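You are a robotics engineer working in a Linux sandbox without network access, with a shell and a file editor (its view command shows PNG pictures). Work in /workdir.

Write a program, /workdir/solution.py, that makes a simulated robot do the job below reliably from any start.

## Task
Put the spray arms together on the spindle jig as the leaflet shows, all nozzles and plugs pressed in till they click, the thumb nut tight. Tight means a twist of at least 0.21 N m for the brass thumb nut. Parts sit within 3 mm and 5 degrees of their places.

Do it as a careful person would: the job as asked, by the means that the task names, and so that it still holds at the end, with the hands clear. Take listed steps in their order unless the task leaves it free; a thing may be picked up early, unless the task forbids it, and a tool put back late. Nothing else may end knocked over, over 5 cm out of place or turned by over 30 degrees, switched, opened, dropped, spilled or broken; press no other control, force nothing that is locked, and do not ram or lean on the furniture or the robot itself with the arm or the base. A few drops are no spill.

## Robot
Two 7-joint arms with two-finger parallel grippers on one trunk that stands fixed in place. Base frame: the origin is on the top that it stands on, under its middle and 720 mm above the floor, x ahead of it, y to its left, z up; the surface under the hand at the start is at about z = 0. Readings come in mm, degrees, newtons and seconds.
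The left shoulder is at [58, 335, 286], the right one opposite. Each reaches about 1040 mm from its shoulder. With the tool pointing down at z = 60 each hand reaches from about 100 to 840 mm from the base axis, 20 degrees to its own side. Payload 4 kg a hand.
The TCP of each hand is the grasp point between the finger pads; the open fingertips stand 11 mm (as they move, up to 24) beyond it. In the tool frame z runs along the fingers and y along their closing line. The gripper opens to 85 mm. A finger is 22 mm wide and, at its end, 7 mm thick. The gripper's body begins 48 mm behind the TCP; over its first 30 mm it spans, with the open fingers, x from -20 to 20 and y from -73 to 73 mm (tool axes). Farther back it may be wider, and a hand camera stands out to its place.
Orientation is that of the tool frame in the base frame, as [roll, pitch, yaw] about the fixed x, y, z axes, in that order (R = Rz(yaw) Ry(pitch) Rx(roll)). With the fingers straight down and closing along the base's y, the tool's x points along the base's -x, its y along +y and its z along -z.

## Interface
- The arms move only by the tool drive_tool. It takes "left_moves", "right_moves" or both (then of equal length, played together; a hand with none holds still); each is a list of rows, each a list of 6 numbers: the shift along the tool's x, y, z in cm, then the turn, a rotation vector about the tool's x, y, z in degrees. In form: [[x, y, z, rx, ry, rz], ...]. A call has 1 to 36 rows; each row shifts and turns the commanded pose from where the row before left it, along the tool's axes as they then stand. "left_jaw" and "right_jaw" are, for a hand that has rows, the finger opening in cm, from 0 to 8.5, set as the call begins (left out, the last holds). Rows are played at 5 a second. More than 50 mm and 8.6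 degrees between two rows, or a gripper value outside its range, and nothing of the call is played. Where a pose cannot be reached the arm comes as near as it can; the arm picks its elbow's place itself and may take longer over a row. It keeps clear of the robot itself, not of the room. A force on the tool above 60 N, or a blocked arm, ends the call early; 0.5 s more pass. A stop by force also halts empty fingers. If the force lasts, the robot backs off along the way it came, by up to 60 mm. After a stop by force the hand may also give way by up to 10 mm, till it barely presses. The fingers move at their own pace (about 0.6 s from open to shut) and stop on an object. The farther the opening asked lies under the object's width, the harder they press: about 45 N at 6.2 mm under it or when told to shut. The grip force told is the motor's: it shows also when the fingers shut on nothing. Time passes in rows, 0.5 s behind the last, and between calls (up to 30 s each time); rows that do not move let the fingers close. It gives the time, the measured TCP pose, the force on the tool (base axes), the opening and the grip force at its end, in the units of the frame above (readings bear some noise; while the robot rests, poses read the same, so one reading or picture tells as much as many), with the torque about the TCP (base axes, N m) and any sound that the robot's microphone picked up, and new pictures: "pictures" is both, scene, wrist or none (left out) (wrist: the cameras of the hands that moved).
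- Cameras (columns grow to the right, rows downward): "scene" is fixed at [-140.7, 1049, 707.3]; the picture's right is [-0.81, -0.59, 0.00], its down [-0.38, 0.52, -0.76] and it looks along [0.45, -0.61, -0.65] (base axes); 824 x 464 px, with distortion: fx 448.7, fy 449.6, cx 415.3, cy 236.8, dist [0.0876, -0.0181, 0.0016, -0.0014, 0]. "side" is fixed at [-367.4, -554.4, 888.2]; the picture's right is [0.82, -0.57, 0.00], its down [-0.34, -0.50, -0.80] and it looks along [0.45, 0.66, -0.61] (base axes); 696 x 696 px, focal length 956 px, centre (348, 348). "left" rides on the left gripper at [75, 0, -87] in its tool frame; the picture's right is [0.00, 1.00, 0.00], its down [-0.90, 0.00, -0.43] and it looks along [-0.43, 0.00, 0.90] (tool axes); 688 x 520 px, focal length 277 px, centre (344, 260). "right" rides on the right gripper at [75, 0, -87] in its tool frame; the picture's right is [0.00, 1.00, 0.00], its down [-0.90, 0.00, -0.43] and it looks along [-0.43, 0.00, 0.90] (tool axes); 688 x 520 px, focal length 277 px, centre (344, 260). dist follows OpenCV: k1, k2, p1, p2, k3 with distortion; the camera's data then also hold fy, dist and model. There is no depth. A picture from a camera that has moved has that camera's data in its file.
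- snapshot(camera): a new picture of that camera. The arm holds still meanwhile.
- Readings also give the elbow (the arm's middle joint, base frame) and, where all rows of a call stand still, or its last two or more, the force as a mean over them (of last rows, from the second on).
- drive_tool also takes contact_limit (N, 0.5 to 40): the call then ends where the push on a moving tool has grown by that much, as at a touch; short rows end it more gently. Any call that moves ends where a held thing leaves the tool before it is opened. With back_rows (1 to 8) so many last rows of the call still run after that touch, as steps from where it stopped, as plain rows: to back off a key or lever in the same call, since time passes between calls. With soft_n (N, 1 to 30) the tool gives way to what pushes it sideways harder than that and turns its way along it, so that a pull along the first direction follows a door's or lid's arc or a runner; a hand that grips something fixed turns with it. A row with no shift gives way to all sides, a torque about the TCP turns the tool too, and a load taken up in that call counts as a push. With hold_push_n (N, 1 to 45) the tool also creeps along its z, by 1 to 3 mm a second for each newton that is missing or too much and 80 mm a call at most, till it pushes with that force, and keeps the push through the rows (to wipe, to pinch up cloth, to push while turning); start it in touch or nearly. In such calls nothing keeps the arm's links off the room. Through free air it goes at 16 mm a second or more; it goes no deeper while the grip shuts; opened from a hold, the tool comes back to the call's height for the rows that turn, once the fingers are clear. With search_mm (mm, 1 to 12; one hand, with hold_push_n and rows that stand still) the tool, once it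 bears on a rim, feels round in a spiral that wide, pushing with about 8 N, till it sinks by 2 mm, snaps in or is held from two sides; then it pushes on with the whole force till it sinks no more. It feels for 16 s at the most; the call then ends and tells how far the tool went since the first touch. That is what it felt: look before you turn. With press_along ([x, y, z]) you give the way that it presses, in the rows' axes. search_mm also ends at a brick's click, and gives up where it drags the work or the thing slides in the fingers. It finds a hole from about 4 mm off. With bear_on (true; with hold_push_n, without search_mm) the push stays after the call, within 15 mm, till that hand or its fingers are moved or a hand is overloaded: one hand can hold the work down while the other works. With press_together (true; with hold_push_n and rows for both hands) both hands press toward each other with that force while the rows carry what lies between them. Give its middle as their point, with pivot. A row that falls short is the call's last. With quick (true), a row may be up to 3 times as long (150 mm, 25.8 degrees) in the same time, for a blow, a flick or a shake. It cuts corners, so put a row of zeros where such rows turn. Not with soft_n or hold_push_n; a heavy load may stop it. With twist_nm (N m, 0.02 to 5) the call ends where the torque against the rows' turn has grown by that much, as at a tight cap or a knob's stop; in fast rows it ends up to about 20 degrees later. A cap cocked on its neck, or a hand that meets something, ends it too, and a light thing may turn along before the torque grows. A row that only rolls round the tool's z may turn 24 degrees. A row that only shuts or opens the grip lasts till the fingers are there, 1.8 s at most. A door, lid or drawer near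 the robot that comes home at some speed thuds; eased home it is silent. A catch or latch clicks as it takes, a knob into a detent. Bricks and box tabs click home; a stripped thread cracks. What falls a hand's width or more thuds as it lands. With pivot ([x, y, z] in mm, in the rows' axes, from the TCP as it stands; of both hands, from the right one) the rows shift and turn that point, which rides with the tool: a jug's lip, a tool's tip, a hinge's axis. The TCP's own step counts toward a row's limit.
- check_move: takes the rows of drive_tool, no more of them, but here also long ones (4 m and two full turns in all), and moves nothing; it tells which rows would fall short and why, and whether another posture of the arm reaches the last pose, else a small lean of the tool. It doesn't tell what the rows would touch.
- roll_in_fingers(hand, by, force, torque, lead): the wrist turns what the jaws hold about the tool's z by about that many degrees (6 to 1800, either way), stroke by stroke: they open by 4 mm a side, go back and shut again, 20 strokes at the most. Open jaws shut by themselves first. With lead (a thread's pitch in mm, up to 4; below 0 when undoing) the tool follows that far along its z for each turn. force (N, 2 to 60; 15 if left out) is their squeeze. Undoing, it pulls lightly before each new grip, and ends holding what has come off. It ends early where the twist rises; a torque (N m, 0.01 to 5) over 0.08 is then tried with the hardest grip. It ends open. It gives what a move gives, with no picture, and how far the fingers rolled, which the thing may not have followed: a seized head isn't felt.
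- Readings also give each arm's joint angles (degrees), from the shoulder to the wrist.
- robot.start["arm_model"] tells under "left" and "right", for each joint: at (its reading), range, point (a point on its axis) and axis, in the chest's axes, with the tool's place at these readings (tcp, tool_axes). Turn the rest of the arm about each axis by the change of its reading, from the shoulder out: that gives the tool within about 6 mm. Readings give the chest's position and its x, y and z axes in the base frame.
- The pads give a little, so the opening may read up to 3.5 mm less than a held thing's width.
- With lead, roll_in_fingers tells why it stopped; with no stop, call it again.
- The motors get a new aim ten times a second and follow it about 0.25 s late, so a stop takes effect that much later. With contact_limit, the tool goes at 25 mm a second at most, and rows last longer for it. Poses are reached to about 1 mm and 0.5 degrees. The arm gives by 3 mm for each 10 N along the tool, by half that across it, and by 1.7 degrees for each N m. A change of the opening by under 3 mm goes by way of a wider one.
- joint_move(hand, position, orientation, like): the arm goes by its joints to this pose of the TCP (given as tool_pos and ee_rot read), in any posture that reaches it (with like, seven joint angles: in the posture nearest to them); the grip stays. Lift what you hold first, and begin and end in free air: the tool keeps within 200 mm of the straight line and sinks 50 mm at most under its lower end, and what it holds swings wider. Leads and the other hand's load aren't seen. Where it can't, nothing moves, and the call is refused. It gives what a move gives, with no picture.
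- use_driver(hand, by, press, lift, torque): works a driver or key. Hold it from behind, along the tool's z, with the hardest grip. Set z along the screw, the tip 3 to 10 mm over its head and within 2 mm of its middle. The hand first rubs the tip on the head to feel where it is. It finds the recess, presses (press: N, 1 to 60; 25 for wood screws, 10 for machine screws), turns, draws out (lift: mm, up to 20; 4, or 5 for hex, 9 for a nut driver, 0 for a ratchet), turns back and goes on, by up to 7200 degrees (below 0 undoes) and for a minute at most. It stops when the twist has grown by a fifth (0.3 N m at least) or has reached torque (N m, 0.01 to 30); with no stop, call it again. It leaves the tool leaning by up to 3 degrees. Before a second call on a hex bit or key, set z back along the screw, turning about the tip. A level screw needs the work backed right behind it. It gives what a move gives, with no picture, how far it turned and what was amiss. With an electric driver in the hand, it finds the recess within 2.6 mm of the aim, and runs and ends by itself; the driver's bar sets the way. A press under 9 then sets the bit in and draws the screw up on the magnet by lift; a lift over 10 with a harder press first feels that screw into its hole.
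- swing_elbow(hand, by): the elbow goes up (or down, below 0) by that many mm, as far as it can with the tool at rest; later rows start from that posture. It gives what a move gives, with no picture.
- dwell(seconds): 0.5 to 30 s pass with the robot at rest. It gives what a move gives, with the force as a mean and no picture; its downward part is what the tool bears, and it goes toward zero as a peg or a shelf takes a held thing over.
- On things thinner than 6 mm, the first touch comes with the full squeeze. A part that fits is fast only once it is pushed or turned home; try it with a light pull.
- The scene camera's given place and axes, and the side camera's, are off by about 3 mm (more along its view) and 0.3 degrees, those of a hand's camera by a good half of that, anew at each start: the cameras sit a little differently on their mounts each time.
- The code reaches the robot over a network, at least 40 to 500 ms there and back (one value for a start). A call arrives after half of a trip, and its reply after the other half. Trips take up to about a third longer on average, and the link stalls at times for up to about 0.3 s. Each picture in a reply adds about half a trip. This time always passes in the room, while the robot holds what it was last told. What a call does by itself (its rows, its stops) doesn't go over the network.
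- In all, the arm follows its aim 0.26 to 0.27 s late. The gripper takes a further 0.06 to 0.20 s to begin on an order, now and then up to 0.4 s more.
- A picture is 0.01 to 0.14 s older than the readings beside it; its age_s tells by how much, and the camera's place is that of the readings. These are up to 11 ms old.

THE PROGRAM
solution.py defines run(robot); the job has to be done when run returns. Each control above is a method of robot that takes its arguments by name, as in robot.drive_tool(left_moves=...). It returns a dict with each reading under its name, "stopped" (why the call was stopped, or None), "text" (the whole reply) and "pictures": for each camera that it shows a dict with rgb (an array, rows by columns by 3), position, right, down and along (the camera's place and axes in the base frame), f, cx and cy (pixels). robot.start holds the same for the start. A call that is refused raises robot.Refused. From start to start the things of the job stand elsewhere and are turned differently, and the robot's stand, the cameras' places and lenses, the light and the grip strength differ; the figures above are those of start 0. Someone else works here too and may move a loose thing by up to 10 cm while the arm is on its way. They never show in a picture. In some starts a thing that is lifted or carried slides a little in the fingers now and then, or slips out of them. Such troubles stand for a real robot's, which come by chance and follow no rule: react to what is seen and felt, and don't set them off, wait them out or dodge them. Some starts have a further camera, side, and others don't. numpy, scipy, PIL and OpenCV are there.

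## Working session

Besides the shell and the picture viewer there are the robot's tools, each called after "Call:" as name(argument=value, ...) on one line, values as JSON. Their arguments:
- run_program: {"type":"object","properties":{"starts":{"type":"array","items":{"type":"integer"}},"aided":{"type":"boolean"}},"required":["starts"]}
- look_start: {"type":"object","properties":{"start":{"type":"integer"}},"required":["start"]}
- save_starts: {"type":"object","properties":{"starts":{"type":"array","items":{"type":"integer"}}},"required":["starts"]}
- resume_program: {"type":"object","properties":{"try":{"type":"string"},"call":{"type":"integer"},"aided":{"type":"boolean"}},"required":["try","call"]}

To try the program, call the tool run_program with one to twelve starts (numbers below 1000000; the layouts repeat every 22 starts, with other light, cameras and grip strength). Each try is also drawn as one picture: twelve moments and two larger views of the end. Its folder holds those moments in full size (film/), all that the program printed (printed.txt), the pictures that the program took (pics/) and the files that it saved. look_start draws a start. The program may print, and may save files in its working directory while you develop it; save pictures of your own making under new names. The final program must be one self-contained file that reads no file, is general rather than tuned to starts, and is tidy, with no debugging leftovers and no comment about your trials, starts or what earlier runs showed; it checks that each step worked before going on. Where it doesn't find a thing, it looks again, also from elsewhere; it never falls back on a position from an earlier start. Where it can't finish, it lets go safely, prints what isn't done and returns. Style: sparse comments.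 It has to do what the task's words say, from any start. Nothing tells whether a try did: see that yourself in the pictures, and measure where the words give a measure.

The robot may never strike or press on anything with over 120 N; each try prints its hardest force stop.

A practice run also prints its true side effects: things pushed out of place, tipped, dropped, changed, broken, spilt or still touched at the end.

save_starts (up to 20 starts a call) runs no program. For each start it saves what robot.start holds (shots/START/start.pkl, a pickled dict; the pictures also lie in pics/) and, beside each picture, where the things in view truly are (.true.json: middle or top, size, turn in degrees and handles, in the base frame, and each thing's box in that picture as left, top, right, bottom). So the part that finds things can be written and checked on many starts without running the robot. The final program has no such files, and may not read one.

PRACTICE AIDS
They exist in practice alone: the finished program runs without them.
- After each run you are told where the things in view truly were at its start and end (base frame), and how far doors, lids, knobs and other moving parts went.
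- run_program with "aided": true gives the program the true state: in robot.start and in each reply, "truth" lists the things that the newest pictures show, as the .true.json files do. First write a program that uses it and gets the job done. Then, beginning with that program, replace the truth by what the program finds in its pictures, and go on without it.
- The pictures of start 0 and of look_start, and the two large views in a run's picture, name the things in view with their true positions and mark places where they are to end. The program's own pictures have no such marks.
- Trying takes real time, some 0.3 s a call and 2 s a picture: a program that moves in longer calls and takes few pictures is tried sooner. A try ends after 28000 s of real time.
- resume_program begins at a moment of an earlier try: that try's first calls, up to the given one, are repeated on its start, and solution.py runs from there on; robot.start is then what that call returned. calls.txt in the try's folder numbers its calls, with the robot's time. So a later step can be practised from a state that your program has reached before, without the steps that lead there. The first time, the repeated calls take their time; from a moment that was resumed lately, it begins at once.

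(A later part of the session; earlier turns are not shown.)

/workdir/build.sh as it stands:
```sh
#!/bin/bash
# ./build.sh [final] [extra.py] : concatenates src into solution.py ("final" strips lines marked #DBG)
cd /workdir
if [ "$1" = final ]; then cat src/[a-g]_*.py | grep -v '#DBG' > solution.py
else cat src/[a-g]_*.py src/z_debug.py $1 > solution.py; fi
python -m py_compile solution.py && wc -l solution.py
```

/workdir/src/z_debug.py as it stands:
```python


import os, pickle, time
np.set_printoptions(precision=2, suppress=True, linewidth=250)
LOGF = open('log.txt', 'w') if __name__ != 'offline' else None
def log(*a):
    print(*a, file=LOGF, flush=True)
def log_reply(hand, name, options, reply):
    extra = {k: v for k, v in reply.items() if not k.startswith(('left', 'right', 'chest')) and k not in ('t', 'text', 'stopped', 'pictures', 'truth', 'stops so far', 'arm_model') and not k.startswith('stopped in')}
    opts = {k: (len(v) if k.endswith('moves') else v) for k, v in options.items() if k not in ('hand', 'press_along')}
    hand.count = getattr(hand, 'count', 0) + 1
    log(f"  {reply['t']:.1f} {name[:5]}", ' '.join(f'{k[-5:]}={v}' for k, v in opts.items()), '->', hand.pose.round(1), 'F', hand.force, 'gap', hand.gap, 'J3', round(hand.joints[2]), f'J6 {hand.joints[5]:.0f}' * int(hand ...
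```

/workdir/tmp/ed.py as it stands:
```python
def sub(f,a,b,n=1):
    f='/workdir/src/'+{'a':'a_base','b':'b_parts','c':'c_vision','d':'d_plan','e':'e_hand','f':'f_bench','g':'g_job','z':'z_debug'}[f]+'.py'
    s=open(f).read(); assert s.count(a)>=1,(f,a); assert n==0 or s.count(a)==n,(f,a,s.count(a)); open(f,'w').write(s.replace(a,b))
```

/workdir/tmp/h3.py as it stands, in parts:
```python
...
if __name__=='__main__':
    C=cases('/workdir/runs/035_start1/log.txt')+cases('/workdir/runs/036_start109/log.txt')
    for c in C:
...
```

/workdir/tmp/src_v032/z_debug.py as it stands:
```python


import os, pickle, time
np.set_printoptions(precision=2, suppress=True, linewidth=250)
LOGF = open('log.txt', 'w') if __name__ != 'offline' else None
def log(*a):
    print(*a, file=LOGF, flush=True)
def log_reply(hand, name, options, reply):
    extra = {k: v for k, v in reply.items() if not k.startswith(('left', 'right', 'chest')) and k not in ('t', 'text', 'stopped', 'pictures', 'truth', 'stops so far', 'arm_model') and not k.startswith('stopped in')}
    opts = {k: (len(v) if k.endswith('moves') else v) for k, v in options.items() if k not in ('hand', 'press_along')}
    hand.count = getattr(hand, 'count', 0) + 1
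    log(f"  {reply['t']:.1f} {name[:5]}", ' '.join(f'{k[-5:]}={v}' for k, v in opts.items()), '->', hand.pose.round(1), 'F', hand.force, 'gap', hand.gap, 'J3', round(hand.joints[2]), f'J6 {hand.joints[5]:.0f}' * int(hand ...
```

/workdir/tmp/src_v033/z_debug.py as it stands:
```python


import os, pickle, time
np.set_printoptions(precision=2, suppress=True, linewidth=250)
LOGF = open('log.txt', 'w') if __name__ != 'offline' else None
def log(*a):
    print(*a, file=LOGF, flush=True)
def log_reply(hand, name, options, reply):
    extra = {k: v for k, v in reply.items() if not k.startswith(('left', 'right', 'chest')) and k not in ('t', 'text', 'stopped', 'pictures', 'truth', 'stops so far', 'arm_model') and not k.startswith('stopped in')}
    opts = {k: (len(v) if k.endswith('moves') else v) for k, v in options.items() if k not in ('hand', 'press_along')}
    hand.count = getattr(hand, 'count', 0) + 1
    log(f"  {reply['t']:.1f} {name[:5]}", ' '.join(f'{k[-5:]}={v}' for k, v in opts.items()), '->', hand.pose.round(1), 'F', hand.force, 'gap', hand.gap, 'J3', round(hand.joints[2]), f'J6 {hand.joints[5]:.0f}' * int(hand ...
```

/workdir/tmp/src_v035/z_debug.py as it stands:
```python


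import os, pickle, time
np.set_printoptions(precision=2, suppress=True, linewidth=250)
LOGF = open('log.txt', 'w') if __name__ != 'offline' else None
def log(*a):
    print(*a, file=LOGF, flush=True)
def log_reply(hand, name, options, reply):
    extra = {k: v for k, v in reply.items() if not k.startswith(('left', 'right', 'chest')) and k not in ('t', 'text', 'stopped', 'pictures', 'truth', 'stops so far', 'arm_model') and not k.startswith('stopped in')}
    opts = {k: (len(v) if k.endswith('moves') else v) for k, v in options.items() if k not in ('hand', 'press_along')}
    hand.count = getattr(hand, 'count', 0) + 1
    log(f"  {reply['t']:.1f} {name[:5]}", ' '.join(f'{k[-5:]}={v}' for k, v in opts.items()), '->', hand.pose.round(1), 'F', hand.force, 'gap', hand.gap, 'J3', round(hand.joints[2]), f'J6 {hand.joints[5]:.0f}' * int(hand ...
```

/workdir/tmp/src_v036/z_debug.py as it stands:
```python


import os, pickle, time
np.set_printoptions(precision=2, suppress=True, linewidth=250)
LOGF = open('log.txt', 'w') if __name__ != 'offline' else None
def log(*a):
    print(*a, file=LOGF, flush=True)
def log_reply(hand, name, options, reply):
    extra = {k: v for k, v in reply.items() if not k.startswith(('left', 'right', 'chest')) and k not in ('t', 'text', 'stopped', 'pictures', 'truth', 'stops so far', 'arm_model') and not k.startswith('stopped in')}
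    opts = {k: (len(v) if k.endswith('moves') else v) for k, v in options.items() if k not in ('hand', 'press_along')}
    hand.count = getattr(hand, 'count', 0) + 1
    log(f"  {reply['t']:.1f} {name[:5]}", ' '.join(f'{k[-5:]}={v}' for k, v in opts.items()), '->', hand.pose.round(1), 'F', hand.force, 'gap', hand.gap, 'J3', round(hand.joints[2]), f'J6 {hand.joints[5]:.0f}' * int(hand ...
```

Call:
run_program(starts=[0,1,3,9,14,21], aided=true)

```text
start 0: the program ran to its end; ended at 225 s after 97 calls; force stops 0; side effects: none; picture: runs/037_start0/film.png
truly, at the start (base frame, mm): wash arm middle [205.0, 538.0, 9.0], turned 4.0 degrees; rinse arm middle [298.0, 86.0, 8.0], turned -8.0 degrees; bearing bush middle [541.0, 581.0, 6.0], turned -140.0 degrees; spacer sleeve middle [609.0, 636.0, 14.0], turned -97.0 degrees; thrust ring middle [385.0, 10.0, 5.0], turned 40.0 degrees; wash nozzle middle [49.0, 638.0, 12.0], turned -171.0 degrees; wash nozzle middle [478.0, 579.0, 12.0], turned 77.0 degrees; wash nozzle middle [537.0, 737.0, 12.0], turned 3.0 degrees; large end plug middle [429.0, 641.0, 12.0], turned -106.0 degrees; wash nozzle middle [118.0, 695.0, 12.0], turned -39.0 degrees; wash nozzle middle [77.0, 744.0, 12.0], turned 91.0 degrees; wash nozzle middle [306.0, 774.0, 12.0], turned 154.0 degrees; large end plug middle [372.0, 741.0, 12.0], turned 174.0 degrees; rinse nozzle middle [343.0, -10.0, 12.0], turned 90.0 degrees; small end plug middle [73.0, -42.0, 12.0], turned 66.0 degrees; small end plug middle [479.0, 47.0, 12.0], turned -89.0 degrees
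truly, at the end (base frame, mm): wash arm middle [295.0, 320.0, 41.0], turned 90.0 degrees; rinse arm middle [295.0, 320.0, 86.0], turned 0.0 degrees; spacer sleeve middle [294.0, 320.0, 64.0], turned 174.0 degrees; thrust ring middle [385.0, 10.0, 5.0], turned 40.0 degrees; wash nozzle middle [49.0, 638.0, 12.0], turned -171.0 degrees; wash nozzle middle [478.0, 579.0, 12.0], turned 77.0 degrees; wash nozzle middle [537.0, 737.0, 12.0], turned 3.0 degrees; large end plug middle [429.0, 641.0, 12.0], turned -106.0 degrees; wash nozzle middle [118.0, 695.0, 12.0], turned -39.0 degrees; wash nozzle middle [77.0, 744.0, 12.0], turned 91.0 degrees; wash nozzle middle [306.0, 774.0, 12.0], turned 154.0 degrees; large end plug middle [372.0, 741.0, 12.0], turned 174.0 degrees; rinse nozzle middle [343.0, -10.0, 12.0], turned 90.0 degrees; small end plug middle [73.0, -42.0, 12.0], turned 66.0 degrees; small end plug middle [479.0, 47.0, 12.0], turned -89.0 degrees; rinse nozzle middle [21.0, 214.0, 12.0], turned -74.0 degrees
Not done: tighten the thumb nut.

start 1: the program ran to its end; ended at 230 s after 119 calls; force stops 0; side effects: none; picture: runs/037_start1/film.png
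truly, at the start (base frame, mm): wash arm middle [334.0, 494.0, 9.0], turned -5.0 degrees; rinse arm middle [321.0, 45.0, 8.0], turned 11.0 degrees; bearing bush middle [471.0, 629.0, 6.0], turned 165.0 degrees; spacer sleeve middle [453.0, 570.0, 14.0], turned -18.0 degrees; thrust ring middle [171.0, -35.0, 5.0], turned -89.0 degrees; wash nozzle middle [263.0, 699.0, 12.0], turned -146.0 degrees; wash nozzle middle [179.0, 721.0, 12.0], turned -153.0 degrees; wash nozzle middle [496.0, 563.0, 12.0], turned -54.0 degrees; large end plug middle [144.0, 263.0, 12.0], turned -104.0 degrees; wash nozzle middle [399.0, 709.0, 12.0], turned 175.0 degrees; wash nozzle middle [178.0, 413.0, 12.0], turned -125.0 degrees; wash nozzle middle [185.0, 612.0, 12.0], turned 164.0 degrees; large end plug middle [326.0, 686.0, 12.0], turned 55.0 degrees; rinse nozzle middle [580.0, -111.0, 12.0], turned -39.0 degrees; small end plug middle [136.0, 182.0, 12.0], turned -16.0 degrees; small end plug middle [94.0, -26.0, 12.0], turned 166.0 degrees
truly, at the end (base frame, mm): wash arm middle [345.0, 270.0, 41.0], turned -90.0 degrees; rinse arm middle [346.0, 270.0, 86.0], turned 0.0 degrees; bearing bush middle [346.0, 270.0, 26.0], turned 57.0 degrees; spacer sleeve middle [345.0, 271.0, 64.0], turned -20.0 degrees; thrust ring middle [171.0, -35.0, 5.0], turned -89.0 degrees; wash nozzle middle [263.0, 699.0, 12.0], turned -146.0 degrees; wash nozzle middle [179.0, 721.0, 12.0], turned -153.0 degrees; wash nozzle middle [496.0, 563.0, 12.0], turned -54.0 degrees; large end plug middle [144.0, 263.0, 12.0], turned -104.0 degrees; wash nozzle middle [399.0, 709.0, 12.0], turned 175.0 degrees; wash nozzle middle [178.0, 413.0, 12.0], turned -125.0 degrees; wash nozzle middle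 [185.0, 612.0, 12.0], turned 164.0 degrees; large end plug middle [326.0, 686.0, 12.0], turned 55.0 degrees; rinse nozzle middle [580.0, -111.0, 12.0], turned -39.0 degrees; small end plug middle [136.0, 182.0, 12.0], turned -16.0 degrees; small end plug middle [94.0, -26.0, 12.0], turned 166.0 degrees
the rinse arm slipped out of the fingers
Not done: tighten the thumb nut.

start 3: the program ran to its end; ended at 193 s after 96 calls; force stops 0; side effects: none; picture: runs/037_start3/film.png
truly, at the start (base frame, mm): wash arm middle [262.0, 580.0, 9.0], turned 5.0 degrees; rinse arm middle [356.0, 162.0, 8.0], turned 1.0 degrees; bearing bush middle [144.0, 680.0, 6.0], turned 46.0 degrees; spacer sleeve middle [505.0, 621.0, 14.0], turned -163.0 degrees; thrust ring middle [83.0, 91.0, 5.0], turned -162.0 degrees; wash nozzle middle [470.0, 677.0, 12.0], turned 59.0 degrees; wash nozzle middle [555.0, 688.0, 12.0], turned 128.0 degrees; wash nozzle middle [515.0, 723.0, 12.0], turned -21.0 degrees; large end plug middle [258.0, 805.0, 12.0], turned 178.0 degrees; wash nozzle middle [96.0, 684.0, 12.0], turned 13.0 degrees; wash nozzle middle [430.0, 649.0, 12.0], turned -92.0 degrees; wash nozzle middle [321.0, 815.0, 12.0], turned 0.0 degrees; large end plug middle [372.0, 837.0, 12.0], turned -33.0 degrees; rinse nozzle middle [162.0, 195.0, 12.0], turned -4.0 degrees; small end plug middle [160.0, 362.0, 12.0], turned -148.0 degrees; small end plug middle [501.0, 8.0, 12.0], turned -159.0 degrees
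truly, at the end (base frame, mm): wash arm middle [345.0, 370.0, 41.0], turned 90.0 degrees; rinse arm middle [344.0, 369.0, 86.0], turned 0.0 degrees; spacer sleeve middle [345.0, 369.0, 64.0], turned 129.0 degrees; thrust ring middle [83.0, 91.0, 5.0], turned -162.0 degrees; wash nozzle middle [470.0, 677.0, 12.0], turned 59.0 degrees; wash nozzle middle [555.0, 688.0, 12.0], turned 128.0 degrees; wash nozzle middle [515.0, 723.0, 12.0], turned -21.0 degrees; large end plug middle [258.0, 805.0, 12.0], turned 178.0 degrees; wash nozzle middle [96.0, 684.0, 12.0], turned 13.0 degrees; wash nozzle middle [430.0, 649.0, 12.0], turned -92.0 degrees; wash nozzle middle [321.0, 815.0, 12.0], turned 0.0 degrees; large end plug middle [372.0, 837.0, 12.0], turned -33.0 degrees; rinse nozzle middle [162.0, 195.0, 12.0], turned -4.0 degrees; small end plug middle [160.0, 362.0, 12.0], turned -148.0 degrees; small end plug middle [501.0, 8.0, 12.0], turned -159.0 degrees; rinse nozzle middle [405.0, 30.0, 12.0], turned 9.0 degrees
Not done: tighten the thumb nut.

start 9: the program ran to its end; ended at 265 s after 116 calls; force stops 0; side effects: none; picture: runs/037_start9/film.png
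truly, at the start (base frame, mm): wash arm middle [251.0, 470.0, 9.0], turned 1.0 degrees; rinse arm middle [272.0, 52.0, 8.0], turned 2.0 degrees; bearing bush middle [570.0, 672.0, 6.0], turned -104.0 degrees; spacer sleeve middle [493.0, 559.0, 14.0], turned 22.0 degrees; thrust ring middle [530.0, -7.0, 5.0], turned 117.0 degrees; wash nozzle middle [373.0, 630.0, 12.0], turned -173.0 degrees; wash nozzle middle [26.0, 543.0, 12.0], turned -103.0 degrees; wash nozzle middle [396.0, 700.0, 12.0], turned -23.0 degrees; large end plug middle [265.0, 727.0, 12.0], turned 0.0 degrees; wash nozzle middle [121.0, 677.0, 12.0], turned 70.0 degrees; wash nozzle middle [370.0, 557.0, 12.0], turned 98.0 degrees; wash nozzle middle [29.0, 642.0, 12.0], turned -103.0 degrees; large end plug middle [435.0, 546.0, 12.0], turned -50.0 degrees; rinse nozzle middle [472.0, 25.0, 12.0], turned -136.0 degrees; small end plug middle [377.0, -29.0, 12.0], turned 0.0 degrees; small end plug middle [450.0, -48.0, 12.0], turned -36.0 degrees
truly, at the end (base frame, mm): wash arm middle [296.0, 270.0, 41.0], turned -90.0 degrees; rinse arm middle [296.0, 269.0, 86.0], turned -180.0 degrees; bearing bush middle [295.0, 271.0, 26.0], turned 144.0 degrees; spacer sleeve middle [295.0, 271.0, 64.0], turned -116.0 degrees; thrust ring middle [530.0, -7.0, 5.0], turned 117.0 degrees; wash nozzle middle [373.0, 630.0, 12.0], turned -173.0 degrees; wash nozzle middle [26.0, 543.0, 12.0], turned -103.0 degrees; wash nozzle middle [396.0, 700.0, 12.0], turned -23.0 degrees; large end plug middle [265.0, 727.0, 12.0], turned 0.0 degrees; wash nozzle middle [121.0, 677.0, 12.0], turned 70.0 degrees; wash nozzle middle [370.0, 557.0, 12.0], turned 98.0 degrees; wash nozzle middle [29.0, 642.0,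 12.0], turned -103.0 degrees; large end plug middle [435.0, 546.0, 12.0], turned -50.0 degrees; rinse nozzle middle [472.0, 25.0, 12.0], turned -136.0 degrees; small end plug middle [377.0, -29.0, 12.0], turned 0.0 degrees; small end plug middle [450.0, -48.0, 12.0], turned -36.0 degrees
Not done: tighten the thumb nut.

start 14: the program ran to its end; ended at 247 s after 101 calls; force stops 0; side effects: none; picture: runs/037_start14/film.png
truly, at the start (base frame, mm): wash arm middle [329.0, 596.0, 9.0], turned -1.0 degrees; rinse arm middle [327.0, 141.0, 8.0], turned -7.0 degrees; bearing bush middle [157.0, 791.0, 6.0], turned -93.0 degrees; spacer sleeve middle [473.0, 816.0, 14.0], turned -179.0 degrees; thrust ring middle [395.0, -28.0, 5.0], turned -90.0 degrees; wash nozzle middle [158.0, 372.0, 12.0], turned 86.0 degrees; wash nozzle middle [579.0, 708.0, 12.0], turned -124.0 degrees; wash nozzle middle [631.0, 699.0, 12.0], turned -68.0 degrees; large end plug middle [468.0, 697.0, 12.0], turned 0.0 degrees; wash nozzle middle [142.0, 471.0, 12.0], turned 87.0 degrees; wash nozzle middle [180.0, 543.0, 12.0], turned 17.0 degrees; wash nozzle middle [177.0, 690.0, 12.0], turned 86.0 degrees; large end plug middle [75.0, 707.0, 12.0], turned 63.0 degrees; rinse nozzle middle [182.0, 304.0, 12.0], turned -120.0 degrees; small end plug middle [177.0, 210.0, 12.0], turned -53.0 degrees; small end plug middle [577.0, 50.0, 12.0], turned 28.0 degrees
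truly, at the end (base frame, mm): wash arm middle [345.0, 370.0, 41.0], turned 90.0 degrees; rinse arm middle [346.0, 370.0, 86.0], turned -180.0 degrees; bearing bush middle [346.0, 370.0, 26.0], turned -117.0 degrees; spacer sleeve middle [345.0, 370.0, 64.0], turned 84.0 degrees; thrust ring middle [395.0, -28.0, 5.0], turned -90.0 degrees; wash nozzle middle [158.0, 372.0, 12.0], turned 86.0 degrees; wash nozzle middle [579.0, 708.0, 12.0], turned -124.0 degrees; wash nozzle middle [631.0, 699.0, 12.0], turned -68.0 degrees; large end plug middle [468.0, 697.0, 12.0], turned 0.0 degrees; wash nozzle middle [142.0, 471.0, 12.0], turned 87.0 degrees; wash nozzle middle [180.0, 543.0, 12.0], turned 17.0 degrees; wash nozzle middle [177.0, 690.0, 12.0], turned 86.0 degrees; large end plug middle [75.0, 707.0, 12.0], turned 63.0 degrees; rinse nozzle middle [182.0, 304.0, 12.0], turned -120.0 degrees; small end plug middle [177.0, 210.0, 12.0], turned -53.0 degrees; small end plug middle [577.0, 50.0, 12.0], turned 28.0 degrees
Not done: tighten the thumb nut.

start 21: the program ran to its end; ended at 236 s after 102 calls; force stops 0; side effects: none; picture: runs/037_start21/film.png
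truly, at the start (base frame, mm): wash arm middle [288.0, 542.0, 9.0], turned -1.0 degrees; rinse arm middle [275.0, 85.0, 8.0], turned -2.0 degrees; bearing bush middle [384.0, 644.0, 6.0], turned 65.0 degrees; spacer sleeve middle [467.0, 771.0, 14.0], turned 104.0 degrees; thrust ring middle [492.0, 63.0, 5.0], turned -70.0 degrees; wash nozzle middle [-18.0, 427.0, 12.0], turned 110.0 degrees; wash nozzle middle [98.0, 581.0, 12.0], turned 100.0 degrees; wash nozzle middle [279.0, 761.0, 12.0], turned 70.0 degrees; large end plug middle [389.0, 749.0, 12.0], turned -28.0 degrees; wash nozzle middle [247.0, 706.0, 16.0], turned 0.0 degrees; wash nozzle middle [101.0, 510.0, 12.0], turned -106.0 degrees; wash nozzle middle [603.0, 698.0, 12.0], turned -164.0 degrees; large end plug middle [531.0, 646.0, 12.0], turned 25.0 degrees; rinse nozzle middle [131.0, 228.0, 12.0], turned -69.0 degrees; small end plug middle [78.0, 247.0, 12.0], turned -29.0 degrees; small end plug middle [-26.0, 138.0, 12.0], turned 142.0 degrees
truly, at the end (base frame, mm): wash arm middle [295.0, 320.0, 41.0], turned 90.0 degrees; rinse arm middle [295.0, 320.0, 86.0], turned 0.0 degrees; bearing bush middle [295.0, 320.0, 26.0], turned -18.0 degrees; spacer sleeve middle [295.0, 321.0, 64.0], turned -2.0 degrees; thrust ring middle [492.0, 63.0, 5.0], turned -70.0 degrees; wash nozzle middle [-18.0, 427.0, 12.0], turned 110.0 degrees; wash nozzle middle [98.0, 581.0, 12.0], turned 100.0 degrees; wash nozzle middle [279.0, 761.0, 12.0], turned 70.0 degrees; large end plug middle [389.0, 749.0, 12.0], turned -28.0 degrees; wash nozzle middle [247.0, 706.0, 16.0], turned 0.0 degrees; wash nozzle middle [101.0, 510.0, 12.0], turned -106.0 degrees; wash nozzle middle [603.0, 698.0, 12.0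], turned -164.0 degrees; large end plug middle [531.0, 646.0, 12.0], turned 25.0 degrees; rinse nozzle middle [131.0, 228.0, 12.0], turned -69.0 degrees; small end plug middle [78.0, 247.0, 12.0], turned -29.0 degrees; small end plug middle [-26.0, 138.0, 12.0], turned 142.0 degrees
Not done: tighten the thumb nut.
```

```bash
cd /workdir && ./build.sh >/dev/null; grep "^plan .* arm\|in hand\|TROUBLE" runs/037_start*/log.txt | sed 's/runs\/037_//;s/\/log.txt//' | cut -c1-140
```

```text
start0:plan wash arm [204.66 537.93  -0.  ] room 7.0 [ 230.2   539.83   27.27 -175.75   30.      0.  ] stance 1 
start0:   in hand 0.73 [0.43 0.65 0.1 ] 0.1 0.8 False
start0:plan rinse arm [298.04  85.46  -0.  ] room 7.0 [316.88  82.95  25.78 172.43  -0.     0.  ] stance 1 
start0:   in hand 0.92 [-0.12  0.    0.58] -0.3 1.1 False
start1:plan wash arm [333.99 493.89   0.  ] room 7.0 [359.49 491.53  27.27 174.72  30.     0.  ] stance 1 
start1:   in hand 0.8 [-0.09 -0.45  0.19] 0.0 0.5 False
start1:plan rinse arm [321.54  45.15  -0.  ] room 7.0 [302.86  41.65  25.78  10.6   -0.    -0.  ] stance 1 
start1:TROUBLE the rinse arm slipped out of the fingers
start1:plan rinse arm [320.54  43.69  -0.  ] room 7.0 [ 339.19   47.3    25.78 -169.04    0.     -0.  ] stance 1 
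start1:   in hand 0.72 [0.02 0.39 0.62] -0.2 1.1 False
start14:plan wash arm [329.71 596.06  -0.  ] room 7.0 [355.31 595.65  27.27 179.08  30.     0.  ] stance 1 
start14:   in hand 0.88 [-0.37  0.89  0.33] 0.0 1.0 False
start14:plan rinse arm [328.06 141.74  -0.  ] room 7.0 [309.17 143.81  25.78  -6.25  -0.     0.  ] stance 1 
start14:   in hand 0.77 [ 0.98 -0.14  0.66] -0.1 1.3 False
start21:plan wash arm [288.55 542.38  -0.  ] room 7.0 [314.15 541.85  27.27 178.82  30.     0.  ] stance 1 
start21:   in hand 0.93 [ 0.47  0.19 -0.14] -0.1 0.6 False
start21:plan rinse arm [275.28  85.37  -0.  ] room 7.0 [294.26  84.56  25.78 177.56   0.    -0.  ] stance 1 
start21:   in hand 0.92 [ 0.26 -0.47  0.31] -0.2 0.9 False
start3:plan wash arm [261.54 579.2   -0.  ] room 7.0 [ 287.05  581.43   27.27 -175.     30.      0.  ] stance 1 
start3:   in hand 0.89 [-0.86  0.73 -0.05] -0.1 1.3 False
start3:plan rinse arm [356.76 162.    -0.  ] room 7.0 [ 376.49  162.18   27.34 -179.47   10.      0.  ] stance 1 
start3:   in hand 0.72 [-0.37  0.19  0.34] 0.1 0.7 False
start9:plan wash arm [251.22 469.52  -0.  ] room 7.0 [ 276.82  470.1    27.27 -178.72   30.      0.  ] stance 1 
start9:   in hand 0.93 [ 0.75 -0.48 -0.29] 0.4 1.4 False
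start9:plan rinse arm [272.49  51.27  -0.  ] room 7.0 [253.51  50.53  25.78   2.22  -0.    -0.  ] stance 1 
start9:   in hand 0.88 [0.81 0.12 0.29] 0.2 1.1 False
```

```bash
cd /workdir && ls runs/036_start109 runs/036_start109/film; python -c "
from PIL import Image
im=Image.open('runs/036_start109/film.png');print(im.size)"
```

```text
runs/036_start109:
calls.txt
film
film.png
log.txt
pics
printed.txt
solution.py

runs/036_start109/film:
00_0s.png
01_43s.png
02_70s.png
03_144s.png
04_204s.png
05_297s.png
06_369s.png
07_524s.png
08_720s.png
09_936s.png
10_1069s.png
11_1200s.png
(1280, 1000)
```

View /workdir/runs/036_start109/film.png

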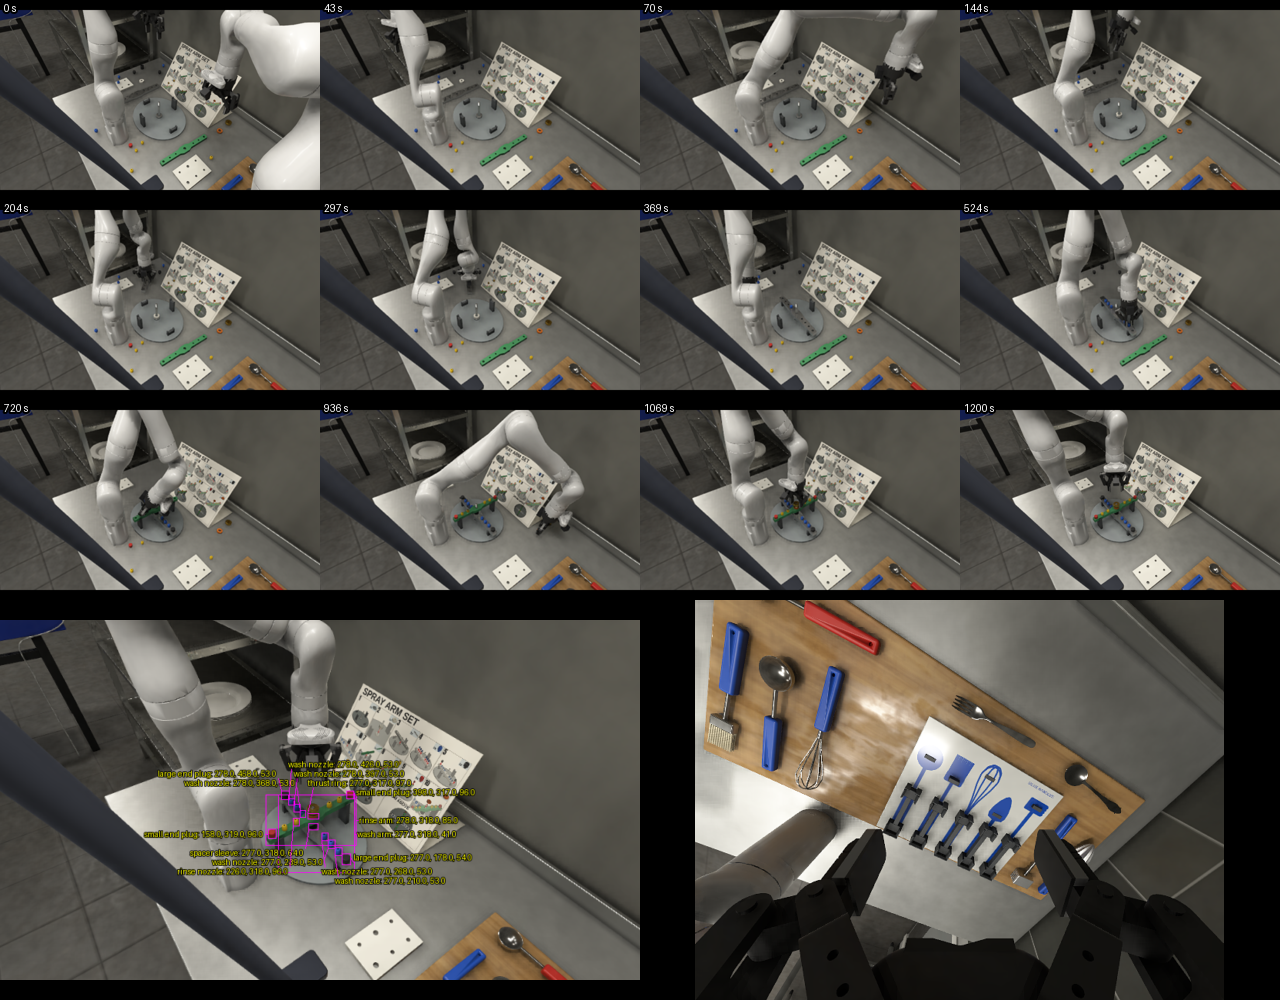

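```bash
cd /workdir/tmp && python - <<'E'
from ed import sub
sub('g','''        except Trouble as trouble:
            print(f"Stopped: {trouble}.")
''','''        except Exception as trouble:
            import traceback; log(traceback.format_exc())  #DBG
            print(f"Stopped: {trouble}.")
''')
E
(python p1.py 0 > o0.txt & python p1.py 1 > o1.txt; wait); cat o0.txt o1.txt | cut -c1-150 | tr '\n' '|'; cd .. && ./build.sh && cp -r src tmp/src_v038
```

```text
0 9 |2 7 |4 9 |6 8 |8 11 |10 6 |12 8 |14 6 |16 9 smallen[139. 355.] t46 r3.1 RELAY|18 13 |20 14 rinseno[23. 82.] t46 r3.4|1 9 |3 6 |5 8 |7 14 washnoz[107. 382.] t40 r6.5 RELAY|9 15 |11 5 |13 7 |15 9 |17 5 |19 6 |21 20 |1756 solution.py
```

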